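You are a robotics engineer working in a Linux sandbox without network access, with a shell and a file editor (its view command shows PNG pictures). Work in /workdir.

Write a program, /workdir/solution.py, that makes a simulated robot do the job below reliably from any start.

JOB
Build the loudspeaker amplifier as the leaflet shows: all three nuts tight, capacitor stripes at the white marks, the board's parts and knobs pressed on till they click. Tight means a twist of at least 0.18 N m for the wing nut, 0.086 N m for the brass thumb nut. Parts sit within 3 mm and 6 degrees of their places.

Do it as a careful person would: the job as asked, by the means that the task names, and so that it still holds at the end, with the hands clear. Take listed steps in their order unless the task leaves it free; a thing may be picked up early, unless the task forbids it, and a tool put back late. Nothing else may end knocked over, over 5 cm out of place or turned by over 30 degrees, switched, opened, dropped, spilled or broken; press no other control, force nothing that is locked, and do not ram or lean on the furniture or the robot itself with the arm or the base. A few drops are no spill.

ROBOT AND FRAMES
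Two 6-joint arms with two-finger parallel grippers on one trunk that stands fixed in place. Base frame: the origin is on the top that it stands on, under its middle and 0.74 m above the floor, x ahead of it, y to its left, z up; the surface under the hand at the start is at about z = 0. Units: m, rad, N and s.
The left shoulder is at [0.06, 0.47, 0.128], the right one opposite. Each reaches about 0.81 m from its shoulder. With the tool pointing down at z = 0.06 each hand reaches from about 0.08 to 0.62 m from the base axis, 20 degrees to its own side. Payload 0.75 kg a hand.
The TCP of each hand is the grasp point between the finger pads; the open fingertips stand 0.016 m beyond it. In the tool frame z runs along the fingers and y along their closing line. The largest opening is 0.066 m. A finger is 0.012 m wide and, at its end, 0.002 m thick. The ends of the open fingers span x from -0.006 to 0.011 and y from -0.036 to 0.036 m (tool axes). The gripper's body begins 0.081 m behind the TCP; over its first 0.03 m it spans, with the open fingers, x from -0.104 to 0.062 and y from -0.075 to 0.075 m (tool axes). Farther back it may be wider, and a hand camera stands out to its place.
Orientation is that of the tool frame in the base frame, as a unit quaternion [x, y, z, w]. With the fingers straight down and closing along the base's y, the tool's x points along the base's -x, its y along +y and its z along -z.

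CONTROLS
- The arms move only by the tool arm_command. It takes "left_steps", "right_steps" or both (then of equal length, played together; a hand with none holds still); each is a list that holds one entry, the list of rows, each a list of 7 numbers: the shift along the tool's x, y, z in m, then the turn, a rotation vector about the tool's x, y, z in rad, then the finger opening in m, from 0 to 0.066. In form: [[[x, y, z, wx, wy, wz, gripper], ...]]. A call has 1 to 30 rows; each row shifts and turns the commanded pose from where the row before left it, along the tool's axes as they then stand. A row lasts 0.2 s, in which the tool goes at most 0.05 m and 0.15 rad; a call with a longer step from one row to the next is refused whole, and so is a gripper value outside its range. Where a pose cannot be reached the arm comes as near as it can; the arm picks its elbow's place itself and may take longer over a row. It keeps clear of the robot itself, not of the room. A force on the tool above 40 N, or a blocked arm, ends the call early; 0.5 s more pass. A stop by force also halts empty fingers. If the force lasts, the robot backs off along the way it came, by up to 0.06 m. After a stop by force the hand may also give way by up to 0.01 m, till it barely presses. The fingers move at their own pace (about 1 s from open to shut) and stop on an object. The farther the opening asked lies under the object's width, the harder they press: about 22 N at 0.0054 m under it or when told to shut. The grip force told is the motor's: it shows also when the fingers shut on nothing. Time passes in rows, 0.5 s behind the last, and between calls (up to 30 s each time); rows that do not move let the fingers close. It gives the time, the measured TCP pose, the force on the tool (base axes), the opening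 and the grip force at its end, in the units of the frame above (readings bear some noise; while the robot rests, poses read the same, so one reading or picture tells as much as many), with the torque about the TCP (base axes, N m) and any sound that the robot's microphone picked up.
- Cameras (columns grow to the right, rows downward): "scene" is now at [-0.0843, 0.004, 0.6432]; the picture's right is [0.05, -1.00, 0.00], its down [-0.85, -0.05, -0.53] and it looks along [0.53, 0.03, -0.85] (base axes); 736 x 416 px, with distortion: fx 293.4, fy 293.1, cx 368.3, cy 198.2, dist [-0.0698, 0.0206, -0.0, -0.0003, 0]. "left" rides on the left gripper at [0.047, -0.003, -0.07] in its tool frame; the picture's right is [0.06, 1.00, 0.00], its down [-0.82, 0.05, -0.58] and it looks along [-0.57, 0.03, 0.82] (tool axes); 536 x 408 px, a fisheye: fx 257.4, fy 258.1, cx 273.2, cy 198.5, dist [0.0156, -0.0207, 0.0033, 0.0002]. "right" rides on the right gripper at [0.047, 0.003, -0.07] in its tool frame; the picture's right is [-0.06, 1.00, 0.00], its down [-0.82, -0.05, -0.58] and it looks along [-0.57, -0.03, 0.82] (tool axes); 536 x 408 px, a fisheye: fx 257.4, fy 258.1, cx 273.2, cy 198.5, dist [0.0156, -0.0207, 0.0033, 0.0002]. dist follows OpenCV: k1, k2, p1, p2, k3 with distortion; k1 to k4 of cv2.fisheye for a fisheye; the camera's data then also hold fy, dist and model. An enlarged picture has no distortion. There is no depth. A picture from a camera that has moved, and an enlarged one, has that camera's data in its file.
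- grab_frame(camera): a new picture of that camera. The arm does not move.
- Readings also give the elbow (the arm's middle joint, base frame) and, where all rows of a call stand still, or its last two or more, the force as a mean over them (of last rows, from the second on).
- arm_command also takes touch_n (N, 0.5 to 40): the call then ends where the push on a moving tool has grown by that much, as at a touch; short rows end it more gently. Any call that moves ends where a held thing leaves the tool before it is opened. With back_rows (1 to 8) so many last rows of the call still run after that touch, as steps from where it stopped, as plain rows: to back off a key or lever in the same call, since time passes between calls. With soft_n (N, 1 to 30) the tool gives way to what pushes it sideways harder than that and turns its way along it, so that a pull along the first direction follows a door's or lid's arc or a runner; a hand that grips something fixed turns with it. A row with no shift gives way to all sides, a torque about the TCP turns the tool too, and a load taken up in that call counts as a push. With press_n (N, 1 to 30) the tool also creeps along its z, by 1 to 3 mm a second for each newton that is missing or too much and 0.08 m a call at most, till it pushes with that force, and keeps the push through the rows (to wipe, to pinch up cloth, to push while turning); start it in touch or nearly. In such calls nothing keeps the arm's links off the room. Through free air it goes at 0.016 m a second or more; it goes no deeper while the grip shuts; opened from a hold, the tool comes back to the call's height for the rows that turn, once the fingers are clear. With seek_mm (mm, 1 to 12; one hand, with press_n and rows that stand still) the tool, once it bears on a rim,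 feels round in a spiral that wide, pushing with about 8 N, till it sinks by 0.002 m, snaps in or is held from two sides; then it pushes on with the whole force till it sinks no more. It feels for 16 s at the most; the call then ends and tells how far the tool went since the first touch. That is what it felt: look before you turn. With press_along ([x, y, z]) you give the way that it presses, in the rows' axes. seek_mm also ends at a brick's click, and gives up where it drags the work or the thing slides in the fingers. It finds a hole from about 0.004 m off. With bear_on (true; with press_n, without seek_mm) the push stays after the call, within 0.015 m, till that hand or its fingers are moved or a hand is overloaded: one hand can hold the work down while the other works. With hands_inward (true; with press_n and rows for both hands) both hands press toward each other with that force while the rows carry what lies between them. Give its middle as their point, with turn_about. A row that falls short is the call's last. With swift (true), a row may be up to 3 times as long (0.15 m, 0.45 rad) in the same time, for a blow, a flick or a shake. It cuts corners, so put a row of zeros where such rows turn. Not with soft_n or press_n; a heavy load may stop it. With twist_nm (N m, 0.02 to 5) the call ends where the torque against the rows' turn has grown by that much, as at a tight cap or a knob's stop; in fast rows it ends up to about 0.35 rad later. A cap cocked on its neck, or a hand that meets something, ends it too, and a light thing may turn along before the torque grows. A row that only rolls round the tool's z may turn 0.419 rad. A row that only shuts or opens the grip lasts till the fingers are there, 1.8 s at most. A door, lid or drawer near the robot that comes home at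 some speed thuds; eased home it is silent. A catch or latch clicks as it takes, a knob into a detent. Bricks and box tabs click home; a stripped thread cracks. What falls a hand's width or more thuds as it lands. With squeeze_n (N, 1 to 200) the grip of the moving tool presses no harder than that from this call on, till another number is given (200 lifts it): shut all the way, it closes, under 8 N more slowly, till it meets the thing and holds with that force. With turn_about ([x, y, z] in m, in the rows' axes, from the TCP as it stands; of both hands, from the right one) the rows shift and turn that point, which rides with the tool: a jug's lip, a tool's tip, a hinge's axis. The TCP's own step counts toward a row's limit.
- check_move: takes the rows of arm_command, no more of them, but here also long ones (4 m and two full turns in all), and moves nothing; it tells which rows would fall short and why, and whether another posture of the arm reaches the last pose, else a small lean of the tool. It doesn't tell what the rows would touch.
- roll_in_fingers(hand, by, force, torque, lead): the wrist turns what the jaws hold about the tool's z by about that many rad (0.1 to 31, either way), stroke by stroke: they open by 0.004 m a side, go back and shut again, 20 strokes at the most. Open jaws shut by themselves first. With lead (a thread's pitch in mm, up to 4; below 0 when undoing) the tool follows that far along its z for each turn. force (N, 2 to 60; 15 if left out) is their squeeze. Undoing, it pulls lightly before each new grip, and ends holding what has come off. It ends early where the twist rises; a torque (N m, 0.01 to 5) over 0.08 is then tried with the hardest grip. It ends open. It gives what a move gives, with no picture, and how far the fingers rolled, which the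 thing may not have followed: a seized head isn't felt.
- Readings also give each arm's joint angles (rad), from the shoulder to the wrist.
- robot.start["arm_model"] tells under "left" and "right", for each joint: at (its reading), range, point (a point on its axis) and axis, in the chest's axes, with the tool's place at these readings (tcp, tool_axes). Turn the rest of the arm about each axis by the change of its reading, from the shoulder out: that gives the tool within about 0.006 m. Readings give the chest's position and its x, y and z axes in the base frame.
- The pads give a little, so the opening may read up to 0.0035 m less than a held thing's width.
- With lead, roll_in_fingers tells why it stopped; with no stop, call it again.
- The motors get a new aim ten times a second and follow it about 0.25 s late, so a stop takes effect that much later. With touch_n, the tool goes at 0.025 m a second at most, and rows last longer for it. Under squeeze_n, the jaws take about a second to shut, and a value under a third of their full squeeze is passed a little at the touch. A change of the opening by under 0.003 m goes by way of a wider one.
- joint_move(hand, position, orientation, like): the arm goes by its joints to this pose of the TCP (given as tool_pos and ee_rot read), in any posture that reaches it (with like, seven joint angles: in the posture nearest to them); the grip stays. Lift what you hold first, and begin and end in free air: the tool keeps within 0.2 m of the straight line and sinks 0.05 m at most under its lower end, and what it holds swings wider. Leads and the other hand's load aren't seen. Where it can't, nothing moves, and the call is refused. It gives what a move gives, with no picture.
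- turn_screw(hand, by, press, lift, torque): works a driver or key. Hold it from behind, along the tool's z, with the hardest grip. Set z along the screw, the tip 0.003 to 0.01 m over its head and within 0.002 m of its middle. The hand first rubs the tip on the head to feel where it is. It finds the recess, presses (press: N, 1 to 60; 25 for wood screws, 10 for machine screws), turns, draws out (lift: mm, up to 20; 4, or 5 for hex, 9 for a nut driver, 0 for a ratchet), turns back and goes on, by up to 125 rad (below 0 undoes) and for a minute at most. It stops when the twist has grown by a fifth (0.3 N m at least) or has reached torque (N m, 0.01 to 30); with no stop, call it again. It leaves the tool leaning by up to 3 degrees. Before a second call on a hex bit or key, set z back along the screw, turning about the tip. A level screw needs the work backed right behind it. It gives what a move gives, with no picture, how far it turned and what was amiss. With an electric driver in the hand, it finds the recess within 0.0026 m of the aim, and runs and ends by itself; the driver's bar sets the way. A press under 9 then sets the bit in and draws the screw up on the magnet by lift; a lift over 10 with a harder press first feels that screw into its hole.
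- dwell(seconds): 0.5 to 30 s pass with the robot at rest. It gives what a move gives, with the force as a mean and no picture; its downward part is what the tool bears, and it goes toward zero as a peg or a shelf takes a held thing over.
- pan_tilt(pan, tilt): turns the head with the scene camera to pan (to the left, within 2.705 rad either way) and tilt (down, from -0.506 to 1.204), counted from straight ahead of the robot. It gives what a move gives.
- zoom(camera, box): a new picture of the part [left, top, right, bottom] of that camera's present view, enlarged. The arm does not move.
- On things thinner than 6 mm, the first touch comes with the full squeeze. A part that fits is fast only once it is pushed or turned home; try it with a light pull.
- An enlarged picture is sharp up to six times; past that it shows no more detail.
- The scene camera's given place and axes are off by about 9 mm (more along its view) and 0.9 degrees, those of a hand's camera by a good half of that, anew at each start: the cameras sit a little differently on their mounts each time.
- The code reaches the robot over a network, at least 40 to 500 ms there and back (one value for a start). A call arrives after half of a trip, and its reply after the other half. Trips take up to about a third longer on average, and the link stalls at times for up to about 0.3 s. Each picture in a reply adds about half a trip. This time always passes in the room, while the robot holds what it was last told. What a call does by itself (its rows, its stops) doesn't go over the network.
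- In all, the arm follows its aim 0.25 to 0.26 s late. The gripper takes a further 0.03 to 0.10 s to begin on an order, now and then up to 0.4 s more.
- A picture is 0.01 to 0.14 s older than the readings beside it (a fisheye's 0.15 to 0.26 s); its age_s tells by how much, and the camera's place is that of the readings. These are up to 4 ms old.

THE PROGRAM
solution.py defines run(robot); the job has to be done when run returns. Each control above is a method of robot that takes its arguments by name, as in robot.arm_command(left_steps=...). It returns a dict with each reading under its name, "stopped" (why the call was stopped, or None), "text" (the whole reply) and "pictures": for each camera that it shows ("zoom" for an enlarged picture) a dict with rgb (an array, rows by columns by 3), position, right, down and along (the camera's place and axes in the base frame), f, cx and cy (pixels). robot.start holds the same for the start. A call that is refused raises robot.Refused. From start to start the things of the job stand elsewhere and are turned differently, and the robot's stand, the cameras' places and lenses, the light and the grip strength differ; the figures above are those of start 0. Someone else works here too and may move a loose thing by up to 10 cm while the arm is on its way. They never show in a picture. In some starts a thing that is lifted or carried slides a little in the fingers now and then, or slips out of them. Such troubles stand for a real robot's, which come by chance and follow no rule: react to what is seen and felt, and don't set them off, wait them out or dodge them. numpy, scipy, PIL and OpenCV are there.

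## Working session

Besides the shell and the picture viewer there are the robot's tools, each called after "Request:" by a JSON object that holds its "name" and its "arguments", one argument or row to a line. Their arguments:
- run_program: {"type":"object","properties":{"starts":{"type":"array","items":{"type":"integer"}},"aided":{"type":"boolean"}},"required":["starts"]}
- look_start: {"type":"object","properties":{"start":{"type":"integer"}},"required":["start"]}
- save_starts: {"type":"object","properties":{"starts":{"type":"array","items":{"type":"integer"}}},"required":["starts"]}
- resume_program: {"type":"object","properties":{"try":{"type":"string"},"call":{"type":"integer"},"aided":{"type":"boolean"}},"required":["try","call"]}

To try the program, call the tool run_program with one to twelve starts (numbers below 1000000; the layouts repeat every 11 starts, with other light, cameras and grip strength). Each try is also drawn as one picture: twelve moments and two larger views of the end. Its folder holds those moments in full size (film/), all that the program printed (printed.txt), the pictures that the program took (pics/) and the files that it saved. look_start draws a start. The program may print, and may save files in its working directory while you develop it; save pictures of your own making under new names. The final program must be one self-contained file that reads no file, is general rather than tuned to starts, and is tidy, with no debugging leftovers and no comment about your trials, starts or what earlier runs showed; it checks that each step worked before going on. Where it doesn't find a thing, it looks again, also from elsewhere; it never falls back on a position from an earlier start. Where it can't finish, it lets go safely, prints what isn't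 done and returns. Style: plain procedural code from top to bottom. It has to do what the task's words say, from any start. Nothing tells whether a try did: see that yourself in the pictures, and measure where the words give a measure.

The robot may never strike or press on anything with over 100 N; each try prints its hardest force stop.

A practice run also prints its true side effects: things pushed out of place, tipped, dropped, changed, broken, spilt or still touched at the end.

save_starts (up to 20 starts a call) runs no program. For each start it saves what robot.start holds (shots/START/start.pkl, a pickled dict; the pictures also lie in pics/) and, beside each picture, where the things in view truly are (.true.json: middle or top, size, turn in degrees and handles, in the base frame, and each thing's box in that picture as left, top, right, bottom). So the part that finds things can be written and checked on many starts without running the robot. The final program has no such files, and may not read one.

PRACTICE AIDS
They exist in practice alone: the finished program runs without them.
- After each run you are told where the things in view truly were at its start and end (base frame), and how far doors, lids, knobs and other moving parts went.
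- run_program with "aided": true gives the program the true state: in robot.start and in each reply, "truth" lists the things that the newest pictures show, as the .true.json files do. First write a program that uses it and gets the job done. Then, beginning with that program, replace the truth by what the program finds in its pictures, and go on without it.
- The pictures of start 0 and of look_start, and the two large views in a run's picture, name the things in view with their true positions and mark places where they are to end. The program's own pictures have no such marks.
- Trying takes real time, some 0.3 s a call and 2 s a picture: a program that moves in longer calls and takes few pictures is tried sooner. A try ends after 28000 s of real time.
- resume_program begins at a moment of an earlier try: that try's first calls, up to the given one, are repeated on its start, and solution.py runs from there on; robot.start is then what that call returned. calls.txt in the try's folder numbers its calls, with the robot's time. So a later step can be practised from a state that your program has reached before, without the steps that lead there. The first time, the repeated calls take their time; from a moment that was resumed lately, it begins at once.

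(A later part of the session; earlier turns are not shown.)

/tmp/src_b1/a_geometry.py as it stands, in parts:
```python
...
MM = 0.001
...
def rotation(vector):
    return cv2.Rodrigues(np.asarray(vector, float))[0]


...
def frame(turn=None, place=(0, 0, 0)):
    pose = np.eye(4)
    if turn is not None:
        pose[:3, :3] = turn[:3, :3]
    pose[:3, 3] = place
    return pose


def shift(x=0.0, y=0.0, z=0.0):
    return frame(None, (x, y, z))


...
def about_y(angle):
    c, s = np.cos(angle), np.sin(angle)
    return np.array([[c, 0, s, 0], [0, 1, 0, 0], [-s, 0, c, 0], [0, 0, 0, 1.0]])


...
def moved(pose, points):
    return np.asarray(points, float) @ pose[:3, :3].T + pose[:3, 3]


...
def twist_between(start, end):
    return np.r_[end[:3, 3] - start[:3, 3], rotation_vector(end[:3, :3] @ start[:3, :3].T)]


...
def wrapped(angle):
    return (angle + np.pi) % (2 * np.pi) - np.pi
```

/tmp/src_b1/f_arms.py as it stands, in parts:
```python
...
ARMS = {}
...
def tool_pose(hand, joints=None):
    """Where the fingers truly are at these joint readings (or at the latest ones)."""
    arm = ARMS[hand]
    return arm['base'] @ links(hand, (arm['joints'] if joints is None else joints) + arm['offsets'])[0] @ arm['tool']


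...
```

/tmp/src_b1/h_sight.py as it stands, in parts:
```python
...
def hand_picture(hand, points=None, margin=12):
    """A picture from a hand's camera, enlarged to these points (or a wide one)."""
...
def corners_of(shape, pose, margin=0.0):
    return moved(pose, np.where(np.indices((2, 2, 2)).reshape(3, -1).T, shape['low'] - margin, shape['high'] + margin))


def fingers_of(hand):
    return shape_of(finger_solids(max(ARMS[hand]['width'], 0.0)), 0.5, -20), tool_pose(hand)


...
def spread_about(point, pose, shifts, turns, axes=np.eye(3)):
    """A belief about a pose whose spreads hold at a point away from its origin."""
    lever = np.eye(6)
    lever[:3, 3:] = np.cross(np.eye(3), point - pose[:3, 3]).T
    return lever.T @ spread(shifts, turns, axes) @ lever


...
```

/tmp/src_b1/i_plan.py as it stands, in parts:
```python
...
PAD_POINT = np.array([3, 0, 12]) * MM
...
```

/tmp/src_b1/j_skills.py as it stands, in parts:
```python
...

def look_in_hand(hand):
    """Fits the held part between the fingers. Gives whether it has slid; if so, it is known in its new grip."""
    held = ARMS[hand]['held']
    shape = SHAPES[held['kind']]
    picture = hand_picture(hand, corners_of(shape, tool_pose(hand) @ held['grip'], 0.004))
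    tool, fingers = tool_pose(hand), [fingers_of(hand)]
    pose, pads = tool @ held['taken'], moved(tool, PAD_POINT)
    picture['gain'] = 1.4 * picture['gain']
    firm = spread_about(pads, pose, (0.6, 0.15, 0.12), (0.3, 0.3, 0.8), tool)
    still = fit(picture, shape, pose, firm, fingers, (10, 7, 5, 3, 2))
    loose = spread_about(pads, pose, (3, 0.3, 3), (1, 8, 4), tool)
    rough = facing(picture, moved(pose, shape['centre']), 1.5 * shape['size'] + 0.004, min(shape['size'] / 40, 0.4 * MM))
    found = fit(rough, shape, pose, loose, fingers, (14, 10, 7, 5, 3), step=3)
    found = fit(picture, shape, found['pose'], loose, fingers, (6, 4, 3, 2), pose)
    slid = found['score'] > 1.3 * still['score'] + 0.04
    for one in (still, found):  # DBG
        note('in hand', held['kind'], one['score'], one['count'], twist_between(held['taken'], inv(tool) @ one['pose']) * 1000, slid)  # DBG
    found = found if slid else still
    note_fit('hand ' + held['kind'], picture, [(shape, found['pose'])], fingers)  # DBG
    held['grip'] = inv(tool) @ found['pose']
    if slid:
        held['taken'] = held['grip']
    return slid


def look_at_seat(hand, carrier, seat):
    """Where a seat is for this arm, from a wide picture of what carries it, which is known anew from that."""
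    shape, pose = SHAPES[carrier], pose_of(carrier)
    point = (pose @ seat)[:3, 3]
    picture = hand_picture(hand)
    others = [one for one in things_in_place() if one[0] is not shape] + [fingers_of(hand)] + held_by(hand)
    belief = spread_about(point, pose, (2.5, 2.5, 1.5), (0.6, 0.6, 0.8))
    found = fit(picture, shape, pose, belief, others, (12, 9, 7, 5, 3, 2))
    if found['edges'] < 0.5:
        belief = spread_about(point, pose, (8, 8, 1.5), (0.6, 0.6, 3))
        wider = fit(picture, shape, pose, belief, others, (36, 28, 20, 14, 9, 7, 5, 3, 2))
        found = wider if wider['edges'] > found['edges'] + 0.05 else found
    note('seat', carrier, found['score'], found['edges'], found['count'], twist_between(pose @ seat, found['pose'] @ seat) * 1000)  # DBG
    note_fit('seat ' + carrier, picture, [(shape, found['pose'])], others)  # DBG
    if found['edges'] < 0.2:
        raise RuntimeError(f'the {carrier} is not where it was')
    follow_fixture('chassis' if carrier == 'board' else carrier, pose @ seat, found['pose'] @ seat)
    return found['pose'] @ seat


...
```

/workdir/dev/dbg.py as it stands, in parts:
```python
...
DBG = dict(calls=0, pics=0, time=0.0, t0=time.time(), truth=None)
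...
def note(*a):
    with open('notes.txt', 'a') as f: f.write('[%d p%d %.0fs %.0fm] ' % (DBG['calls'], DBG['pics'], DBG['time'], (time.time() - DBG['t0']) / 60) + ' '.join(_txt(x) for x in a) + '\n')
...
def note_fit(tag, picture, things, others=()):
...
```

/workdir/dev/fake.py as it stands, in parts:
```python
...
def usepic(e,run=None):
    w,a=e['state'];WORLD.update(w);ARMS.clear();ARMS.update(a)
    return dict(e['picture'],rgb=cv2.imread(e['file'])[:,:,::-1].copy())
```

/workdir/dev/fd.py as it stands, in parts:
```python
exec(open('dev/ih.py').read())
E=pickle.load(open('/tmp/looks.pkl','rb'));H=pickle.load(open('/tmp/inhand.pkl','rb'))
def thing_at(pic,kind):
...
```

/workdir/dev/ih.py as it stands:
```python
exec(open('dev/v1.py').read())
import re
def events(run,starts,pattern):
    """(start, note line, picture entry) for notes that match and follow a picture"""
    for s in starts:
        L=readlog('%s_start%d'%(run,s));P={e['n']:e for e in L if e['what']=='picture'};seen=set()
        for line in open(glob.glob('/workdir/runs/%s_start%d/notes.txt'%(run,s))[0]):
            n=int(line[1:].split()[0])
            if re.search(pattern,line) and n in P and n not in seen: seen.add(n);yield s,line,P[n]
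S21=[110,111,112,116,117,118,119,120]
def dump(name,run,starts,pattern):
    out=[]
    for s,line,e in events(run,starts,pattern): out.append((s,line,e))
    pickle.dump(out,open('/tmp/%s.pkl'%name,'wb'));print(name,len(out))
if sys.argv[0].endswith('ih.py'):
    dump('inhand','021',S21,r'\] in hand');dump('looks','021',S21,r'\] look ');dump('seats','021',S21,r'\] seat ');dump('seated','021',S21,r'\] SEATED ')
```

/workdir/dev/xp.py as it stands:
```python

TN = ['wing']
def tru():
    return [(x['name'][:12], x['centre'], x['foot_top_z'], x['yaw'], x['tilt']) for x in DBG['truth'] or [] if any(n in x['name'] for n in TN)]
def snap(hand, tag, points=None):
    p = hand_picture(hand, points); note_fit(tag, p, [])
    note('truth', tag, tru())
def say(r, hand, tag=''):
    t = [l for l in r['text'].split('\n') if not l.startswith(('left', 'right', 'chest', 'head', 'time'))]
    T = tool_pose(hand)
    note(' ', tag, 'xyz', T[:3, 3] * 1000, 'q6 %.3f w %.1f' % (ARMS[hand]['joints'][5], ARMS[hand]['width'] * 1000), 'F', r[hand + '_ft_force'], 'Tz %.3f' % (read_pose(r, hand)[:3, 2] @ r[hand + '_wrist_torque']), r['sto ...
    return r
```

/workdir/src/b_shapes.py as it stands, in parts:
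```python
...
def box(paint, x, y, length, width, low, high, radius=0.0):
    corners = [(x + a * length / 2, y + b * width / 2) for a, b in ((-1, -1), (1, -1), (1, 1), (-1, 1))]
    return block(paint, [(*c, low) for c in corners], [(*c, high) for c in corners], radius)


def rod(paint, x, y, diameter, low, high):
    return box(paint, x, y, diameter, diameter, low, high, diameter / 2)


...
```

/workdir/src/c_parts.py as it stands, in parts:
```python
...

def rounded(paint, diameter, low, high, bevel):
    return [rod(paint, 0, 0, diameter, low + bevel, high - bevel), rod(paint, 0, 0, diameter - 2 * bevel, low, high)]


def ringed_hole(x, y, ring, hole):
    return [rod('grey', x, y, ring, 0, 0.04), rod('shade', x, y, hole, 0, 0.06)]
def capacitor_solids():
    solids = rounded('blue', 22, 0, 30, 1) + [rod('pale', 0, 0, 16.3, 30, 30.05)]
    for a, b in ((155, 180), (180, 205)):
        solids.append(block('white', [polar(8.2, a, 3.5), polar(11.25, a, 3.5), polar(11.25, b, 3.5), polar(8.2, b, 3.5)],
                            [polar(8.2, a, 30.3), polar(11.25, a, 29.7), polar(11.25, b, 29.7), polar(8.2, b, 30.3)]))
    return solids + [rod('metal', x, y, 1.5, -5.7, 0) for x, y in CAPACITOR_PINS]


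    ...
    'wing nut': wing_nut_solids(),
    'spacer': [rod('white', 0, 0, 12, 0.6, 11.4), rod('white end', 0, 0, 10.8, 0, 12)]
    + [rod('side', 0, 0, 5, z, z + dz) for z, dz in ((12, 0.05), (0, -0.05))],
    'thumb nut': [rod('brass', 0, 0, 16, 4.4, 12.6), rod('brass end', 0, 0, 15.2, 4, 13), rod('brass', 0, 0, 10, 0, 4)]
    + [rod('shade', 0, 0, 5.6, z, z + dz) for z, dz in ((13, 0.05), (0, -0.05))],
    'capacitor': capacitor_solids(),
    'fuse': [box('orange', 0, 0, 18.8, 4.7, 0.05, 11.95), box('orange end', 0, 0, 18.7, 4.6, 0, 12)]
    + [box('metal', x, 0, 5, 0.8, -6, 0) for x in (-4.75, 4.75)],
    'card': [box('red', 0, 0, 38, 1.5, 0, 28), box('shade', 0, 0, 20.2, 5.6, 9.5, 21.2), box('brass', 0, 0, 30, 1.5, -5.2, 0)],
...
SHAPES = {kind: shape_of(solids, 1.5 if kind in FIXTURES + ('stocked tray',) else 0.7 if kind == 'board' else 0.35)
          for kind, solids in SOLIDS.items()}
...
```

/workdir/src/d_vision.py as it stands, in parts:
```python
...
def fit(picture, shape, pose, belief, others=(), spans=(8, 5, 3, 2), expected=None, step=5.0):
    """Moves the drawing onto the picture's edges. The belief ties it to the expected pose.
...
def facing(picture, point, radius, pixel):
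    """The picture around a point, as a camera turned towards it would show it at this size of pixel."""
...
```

View /workdir/pics/a.png

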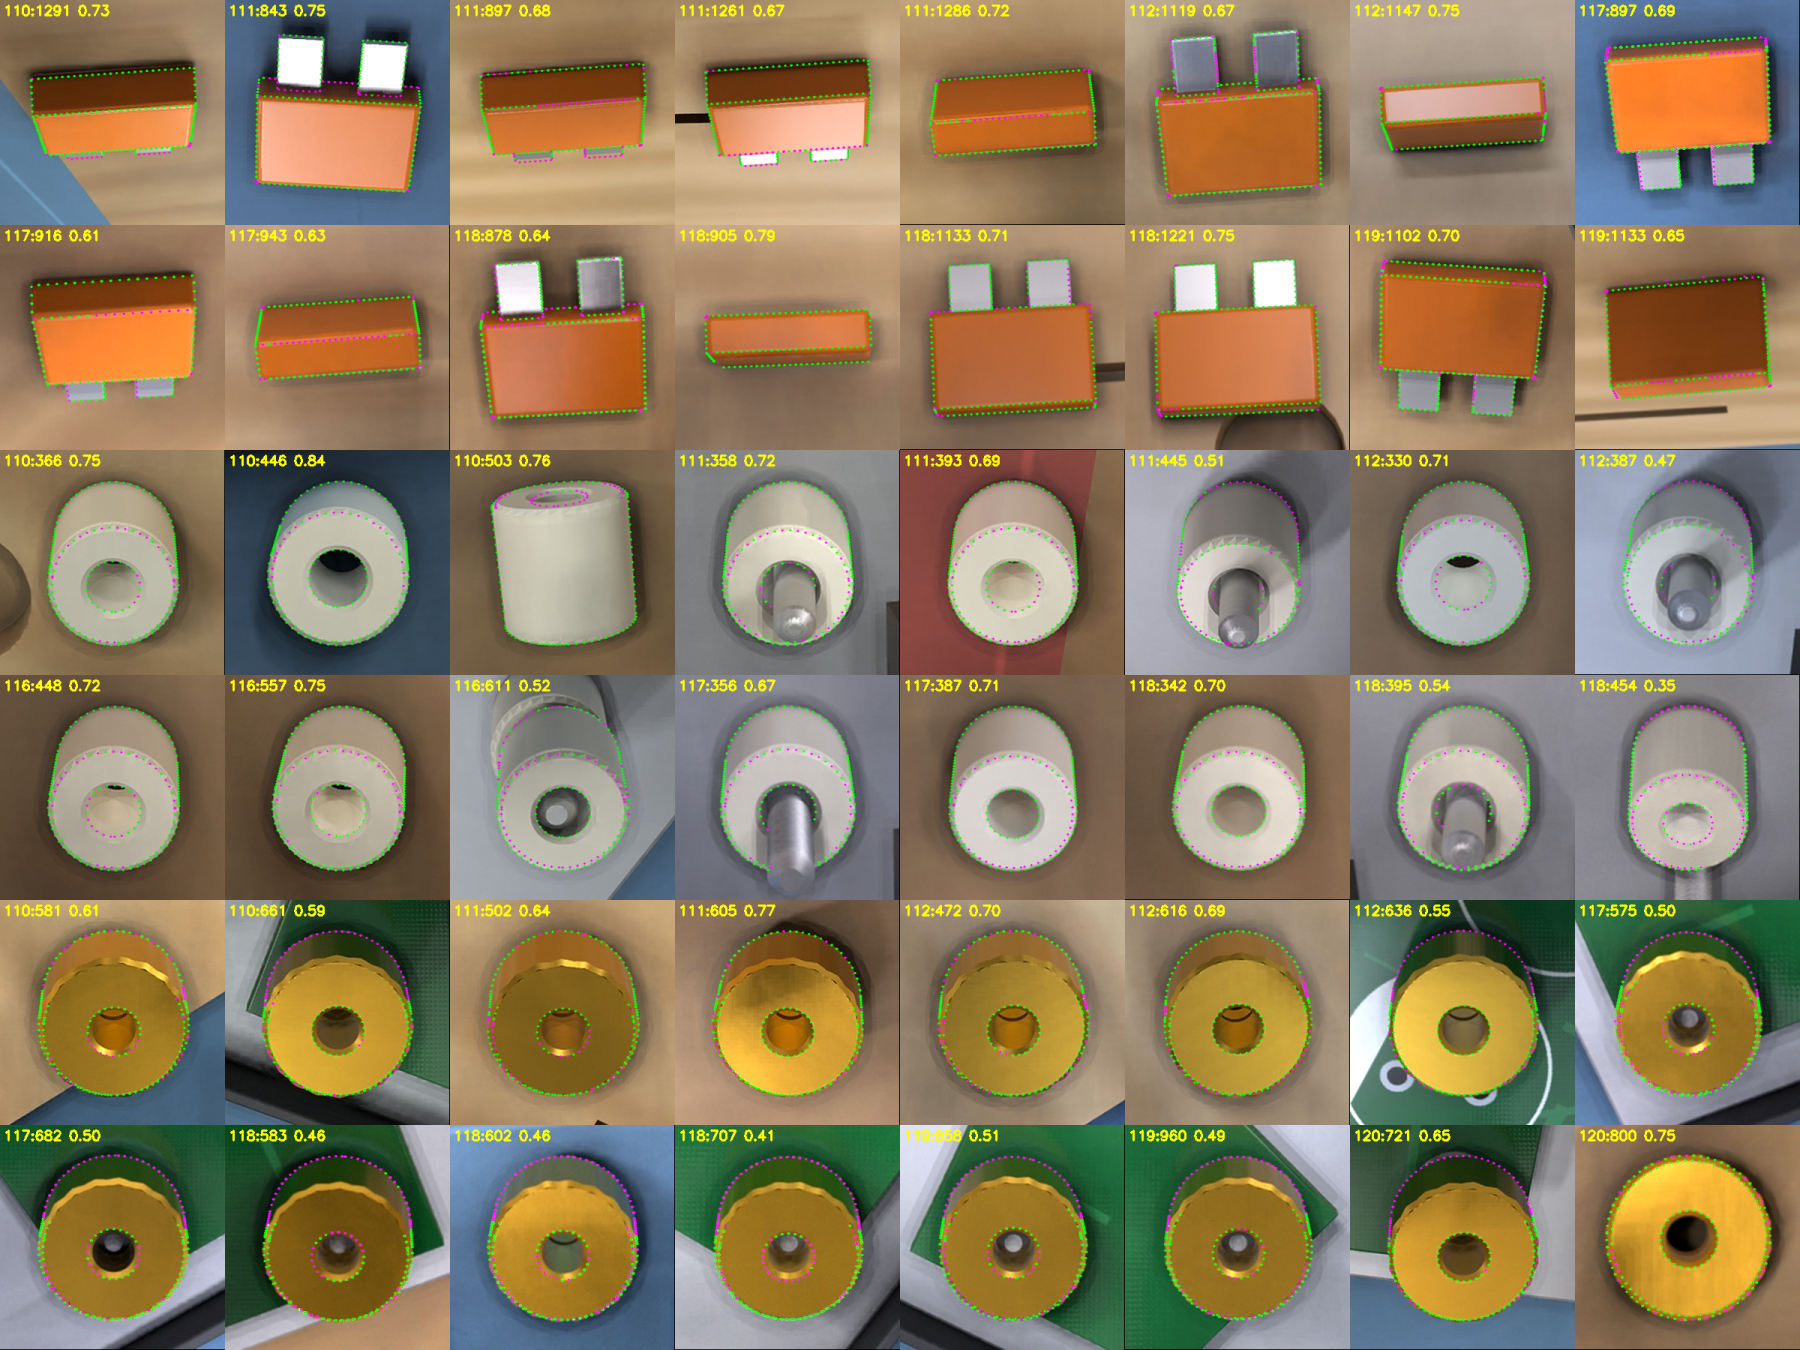

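```bash
cd /workdir; python3 - <<'E'
def sub(p,a,b):
    s=open(p).read();assert s.count(a)==1,(p,a,s.count(a));open(p,'w').write(s.replace(a,b))
p='src/c_parts.py'
sub(p,"""    'spacer': [rod('white', 0, 0, 12, 0.6, 11.4), rod('white end', 0, 0, 10.8, 0, 12)]
    + [rod('side', 0, 0, 5, z, z + dz) for z, dz in ((12, 0.05), (0, -0.05))],
    'thumb nut': [rod('brass', 0, 0, 16, 4.4, 12.6), rod('brass end', 0, 0, 15.2, 4, 13), rod('brass', 0, 0, 10, 0, 4)]
    + [rod('shade', 0, 0, 5.6, z, z + dz) for z, dz in ((13, 0.05), (0, -0.05))],
""","""    'spacer': [rod('white', 0, 0, 12, 0.45, 11.55), rod('white end', 0, 0, 11.3, 0.25, 11.75), rod('side', 0, 0, 5, 0.2, 11.8)],
    'thumb nut': [rod('brass', 0, 0, 16.1, 4.4, 12.1), rod('brass end', 0, 0, 15.1, 4, 13), rod('brass', 0, 0, 10, 0, 4),
                  rod('shade', 0, 0, 5.6, -0.05, 13.05)],
""")
sub(p,"""    'fuse': [box('orange', 0, 0, 18.8, 4.7, 0.05, 11.95), box('orange end', 0, 0, 18.7, 4.6, 0, 12)]
    + [box('metal', x, 0, 5, 0.8, -6, 0) for x in (-4.75, 4.75)],""","""    'fuse': [box('orange', 0, 0, 18.9, 4.3, 0.15, 11.85), box('orange end', 0, 0, 18.85, 4.25, 0.1, 11.9)]
    + [box('metal', x, 0, 5, 0.8, -6.1, 0.1) for x in (-4.75, 4.75)],""")
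sub(p,"""def rounded(paint, diameter, low, high, bevel):
    return [rod(paint, 0, 0, diameter, low + bevel, high - bevel), rod(paint, 0, 0, diameter - 2 * bevel, low, high)]


""","")
sub(p,"rounded('blue', 22, 0, 30, 1) + [rod('pale'","[rod('blue', 0, 0, 22, 1, 29), rod('blue', 0, 0, 20, 0, 30), rod('pale'")
p='src/j_skills.py'
s=open(p).read();a=s.index('def look_in_hand');b=s.index('def look_at_seat(')
s=s[:a]+'''def look_in_hand(hand):
    """Fits the held part between the fingers. It may have slid by its weight, or tipped if it has been pushed."""
    held = ARMS[hand]['held']
    shape = SHAPES[held['kind']]
    picture = hand_picture(hand, corners_of(shape, tool_pose(hand) @ held['grip'], 0.005))
    picture['gain'] = 1.4 * picture['gain']
    tool, fingers = tool_pose(hand), [fingers_of(hand)]
    pose, pads = tool @ held['grip'], moved(tool, PAD_POINT)
    firm = spread_about(pads, pose, (0.6, 0.15, 0.12), (0.3, 0.3, 0.8), tool)
    best = still = fit(picture, shape, tool @ held['taken'], firm, fingers, (10, 7, 5, 3, 2))
    rough = facing(picture, moved(pose, shape['centre']), 1.5 * shape['size'] + 0.005, min(shape['size'] / 40, 0.4 * MM))
    leans = [np.arctan2(one[2, 0], one[2, 2]) for one in (held['carried'], tool)]
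    tips = np.radians(np.arange(-80, 81, 20)) if held['pushed'] else [0.0]
    for lean, tip in [(leans[0], 0.0)] * int(abs(wrapped(leans[0] - leans[1])) > 0.3) + [(leans[1], tip) for tip in tips]:
        loose = spread_about(pads, pose, (0.4 if held['pushed'] else 0.12, 0.15, 4), (0.3, 12 if held['pushed'] else 0.5, 0.8), tool @ about_y(lean))
        start = shift(*pads) @ frame(rotation(tip * tool[:3, 1])) @ shift(*-pads) @ pose
        found = fit(rough, shape, start, loose, fingers, (14, 10, 7, 5, 3), step=3)
        found = fit(picture, shape, found['pose'], loose, fingers, (6, 4, 3, 2), start)
        sunk = (pose - found['pose'])[:3, 3] @ (tool @ about_y(lean))[:3, 2]
        note('in hand', held['kind'], 'still', still['score'], twist_between(held['grip'], inv(tool) @ still['pose'])[[0, 2]] * 1000, 'loose', found['score'], twist_between(held['grip'], inv(tool) @ found['pose'])[[0, 2, 4]] * 1000, 'sunk', sunk * 1000)  # DBG
        needed = max(still['score'], 0.25) if sunk > 2 * MM else 1.3 * still['score'] + 0.06
        if found['score'] > max(needed, best['score']):
            best = found
    note_fit('hand ' + held['kind'], picture, [(shape, best['pose'])], fingers)  # DBG
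    held.update(grip=inv(tool) @ best['pose'], carried=tool, pushed=False)
    if best is not still:
        note('SLID', held['kind'])  # DBG
        held['taken'] = held['grip']


'''+s[b:]
open(p,'w').write(s)
E
cat > dev/ih4.py <<'E'
exec(open('dev/ih.py').read())
E=pickle.load(open('/tmp/inhand.pkl','rb'));last=None;part=int(sys.argv[1]);n=0;out=[]
for s,line,e in E:
    if S21.index(s)%2!=part: continue
    pic=usepic(e);h=e['tag'];held=ARMS[h]['held'];kind=held['kind']
    if kind=='spacer' and e['n']>900: continue
    key=(s,kind,tuple(held['last'][:3,3].round(5)))
    if last is None or key!=last[0]: mine=dict(held,carried=tool_pose(h),pushed=False);k=0;fum=held['fumbles']
    else: k+=1;mine['pushed']=held['fumbles']>fum;fum=held['fumbles']
    last=(key,);ARMS[h]['held']=mine;hand_picture=lambda *a:pic;NOTES.clear();pu=mine['pushed'];g0=mine['grip'];look_in_hand(h);n+=1
    N=[x for x in NOTES if x[0]=='in hand'];b=max(N,key=lambda x:x[6])
    if NOTES[-1][0]=='SLID' or b[9]>1.5 and not pu or b[3]<0.15: print(s,e['n'],kind,'k',k,'pushed'*pu,'SLID'*(NOTES[-1][0]=='SLID'),'still %.2f'%b[3],b[4].round(1),'loose %.2f'%b[6],b[7].round(1),'sunk %.1f'%b[9])
print(n)
E
python3 dev/ih4.py 0 > /tmp/o0 & python3 dev/ih4.py 1 >/tmp/o1; wait; cat /tmp/o0 /tmp/o1 | grep -v "^1\(11\|18\|20\) 1... fuse" | cut -c1-130
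```

```text
110 86 pad k 1  SLID still 0.47 [0.1 0.1] loose 0.83 [ 0.2 -1.1  3.4] sunk -1.1
110 146 disc k 1  SLID still 0.26 [0.5 0. ] loose 0.43 [ 0.2 -0.6 11.4] sunk -0.6
110 484 spacer k 0  SLID still 0.10 [0.8 0. ] loose 0.26 [0.6 2.6 0.8] sunk 2.7
110 532 spacer k 1  SLID still 0.30 [ 0.4 -0. ] loose 0.51 [-1.3  2.4 -6.9] sunk 2.8
110 1380 black knob k 0  SLID still 0.04 [-0.4 -0. ] loose 0.49 [-0.4 -2.   5.2] sunk -2.0
112 116 transformer k 1  SLID still 0.08 [ 1.1 -0. ] loose 0.32 [  0.1   8.2 -14.3] sunk 8.2
112 337 spacer k 0   still 0.53 [ 1.2 -0. ] loose 0.48 [0.2 1.7 7.1] sunk 1.7
112 399 spacer k 0  SLID still 0.07 [-0.3 -0. ] loose 0.36 [ 0.7  1.8 -5.1] sunk 2.0
112 1108 fuse k 0  SLID still 0.17 [ 0.1 -0. ] loose 0.44 [-0.1  2.5 19.6] sunk 2.5
117 459 board k 1  SLID still 0.35 [0.9 0.3] loose 0.52 [ 0.8  3.7 38.4] sunk 3.7
119 197 wing nut k 1   still 0.04 [-0.6 -0. ] loose 0.06 [ 0.  -5.9 -0.5] sunk -5.9
119 383 spacer k 0   still 0.04 [0.3 0. ] loose 0.06 [-0.   0.  -0.8] sunk -0.0
119 385 spacer k 1  SLID still 0.03 [0.2 0. ] loose 0.47 [1.2 4.2 1.5] sunk 4.4
119 971 capacitor k 0  SLID still 0.35 [-0.8 -0.1] loose 0.52 [-0.4 -1.9  3.2] sunk -1.9
119 1115 fuse k 0  SLID still 0.21 [0.7 0. ] loose 0.44 [ 3.1 -2.7 19.4] sunk -4.0
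119 1172 red knob k 0  SLID still 0.04 [0.2 0. ] loose 0.37 [-0.6 -2.3 -3.3] sunk -2.3
193
111 166 wing nut k 0  SLID still 0.14 [-0.6 -0. ] loose 0.28 [-0.1 -4.6 -3.5] sunk -4.6
111 186 wing nut k 0  SLID still 0.14 [-1. -0.] loose 0.33 [-0.1 -3.   0.7] sunk -3.0
111 855 fuse k 0  SLID still 0.04 [-0.4  0. ] loose 0.16 [ 7.  -8.5  0.8] sunk -11.0
111 857 fuse k 1  SLID still 0.07 [-0.1 -0. ] loose 0.16 [ 1.   0.5 26.7] sunk 1.1
111 957 fuse k 2 pushed SLID still 0.21 [-0. -0.] loose 0.40 [   -6.3    -3.3 -1538. ] sunk -3.3
116 455 spacer k 0  SLID still 0.07 [-0.2  0. ] loose 0.35 [ 0.   3.1 -2.8] sunk 3.1
116 512 spacer k 0   still 0.02 [0.3 0. ] loose 0.03 [-0.4 -3.9 -3.7] sunk -3.9
116 514 spacer k 1   still 0.02 [-0.7 -0. ] loose 0.02 [-0.  -4.4  0.2] sunk -4.4
116 592 spacer k 1  SLID still 0.30 [0.4 0. ] loose 0.49 [-0.5  0.8 -6.1] sunk 1.0
116 618 spacer k 0   still 0.14 [-0.7 -0. ] loose 0.20 [ 0.  -1.5 -5.5] sunk -1.5
116 620 spacer k 1   still 0.15 [-0.  0.] loose 0.22 [ 0.  -0.8 -0.2] sunk -0.8
116 648 spacer k 0   still 0.06 [0.9 0. ] loose 0.16 [0.1 2.5 1.2] sunk 2.5
116 650 spacer k 1  SLID still 0.05 [-0.3 -0. ] loose 0.18 [-0.   1.4  0.7] sunk 1.4
116 704 spacer k 0   still 0.13 [1. 0.] loose 0.20 [-0.   1.6  1.7] sunk 1.6
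116 756 spacer k 0  SLID still 0.10 [0.2 0. ] loose 0.21 [0.  1.6 2.5] sunk 1.6
116 780 spacer k 0   still 0.04 [0.5 0. ] loose 0.18 [-0.   2.4 -0.2] sunk 2.4
116 782 spacer k 1  SLID still 0.05 [-0.2 -0. ] loose 0.23 [-0.1  1.7  2.1] sunk 1.7
116 804 spacer k 0  SLID still 0.08 [0.1 0. ] loose 0.24 [-0.   1.5  1. ] sunk 1.5
118 174 wing nut k 0  SLID still 0.26 [1.2 0. ] loose 0.29 [ 0.1  2.4 -1. ] sunk 2.4
118 350 spacer k 0  SLID still 0.14 [0.8 0. ] loose 0.40 [ 0.1  2.4 -5.9] sunk 2.4
118 820 sink k 1  SLID still 0.30 [ 0. -0.] loose 0.36 [-1.3  1.8 -0.3] sunk 2.2
118 890 fuse k 0  SLID still 0.12 [0.7 0. ] loose 0.60 [ -0.9  -0.6 -13.2] sunk -1.1
118 893 fuse k 1   still 0.61 [0. 0.] loose 0.74 [ -0.7   1.4 -16.7] sunk 1.6
118 939 fuse k 3 pushed SLID still 0.22 [0.1 0.1] loose 0.60 [ 0.7 -0.7 73.4] sunk -0.5
118 981 fuse k 0  SLID still 0.15 [-0.3 -0. ] loose 0.28 [ 0.3 -0.7 34.8] sunk -0.7
120 84 pad k 0  SLID still 0.31 [-0.3  0. ] loose 0.86 [-0.1 -2.4  7.5] sunk -2.4
120 148 disc k 1   still 0.22 [0.1 0.2] loose 0.24 [ 0.1  2.1 -1.9] sunk 2.1
120 935 capacitor k 1  SLID still 0.17 [1. 0.] loose 0.51 [0.2 2.6 2. ] sunk 2.6
257
```

```bash
cd /workdir && wc -l src/*.py dev/dbg.py dev/xp.py && cat mk.sh
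```

```text
    79 src/a_geometry.py
    86 src/b_shapes.py
   119 src/c_parts.py
   244 src/d_vision.py
   273 src/e_survey.py
   197 src/f_arms.py
   143 src/g_clearance.py
   277 src/h_sight.py
   201 src/i_plan.py
   390 src/j_skills.py
   115 src/k_job.py
    72 dev/dbg.py
    12 dev/xp.py
  2208 total
#!/bin/sh
cd /workdir; cat "$@" > solution.py; python3 -m py_compile solution.py
```

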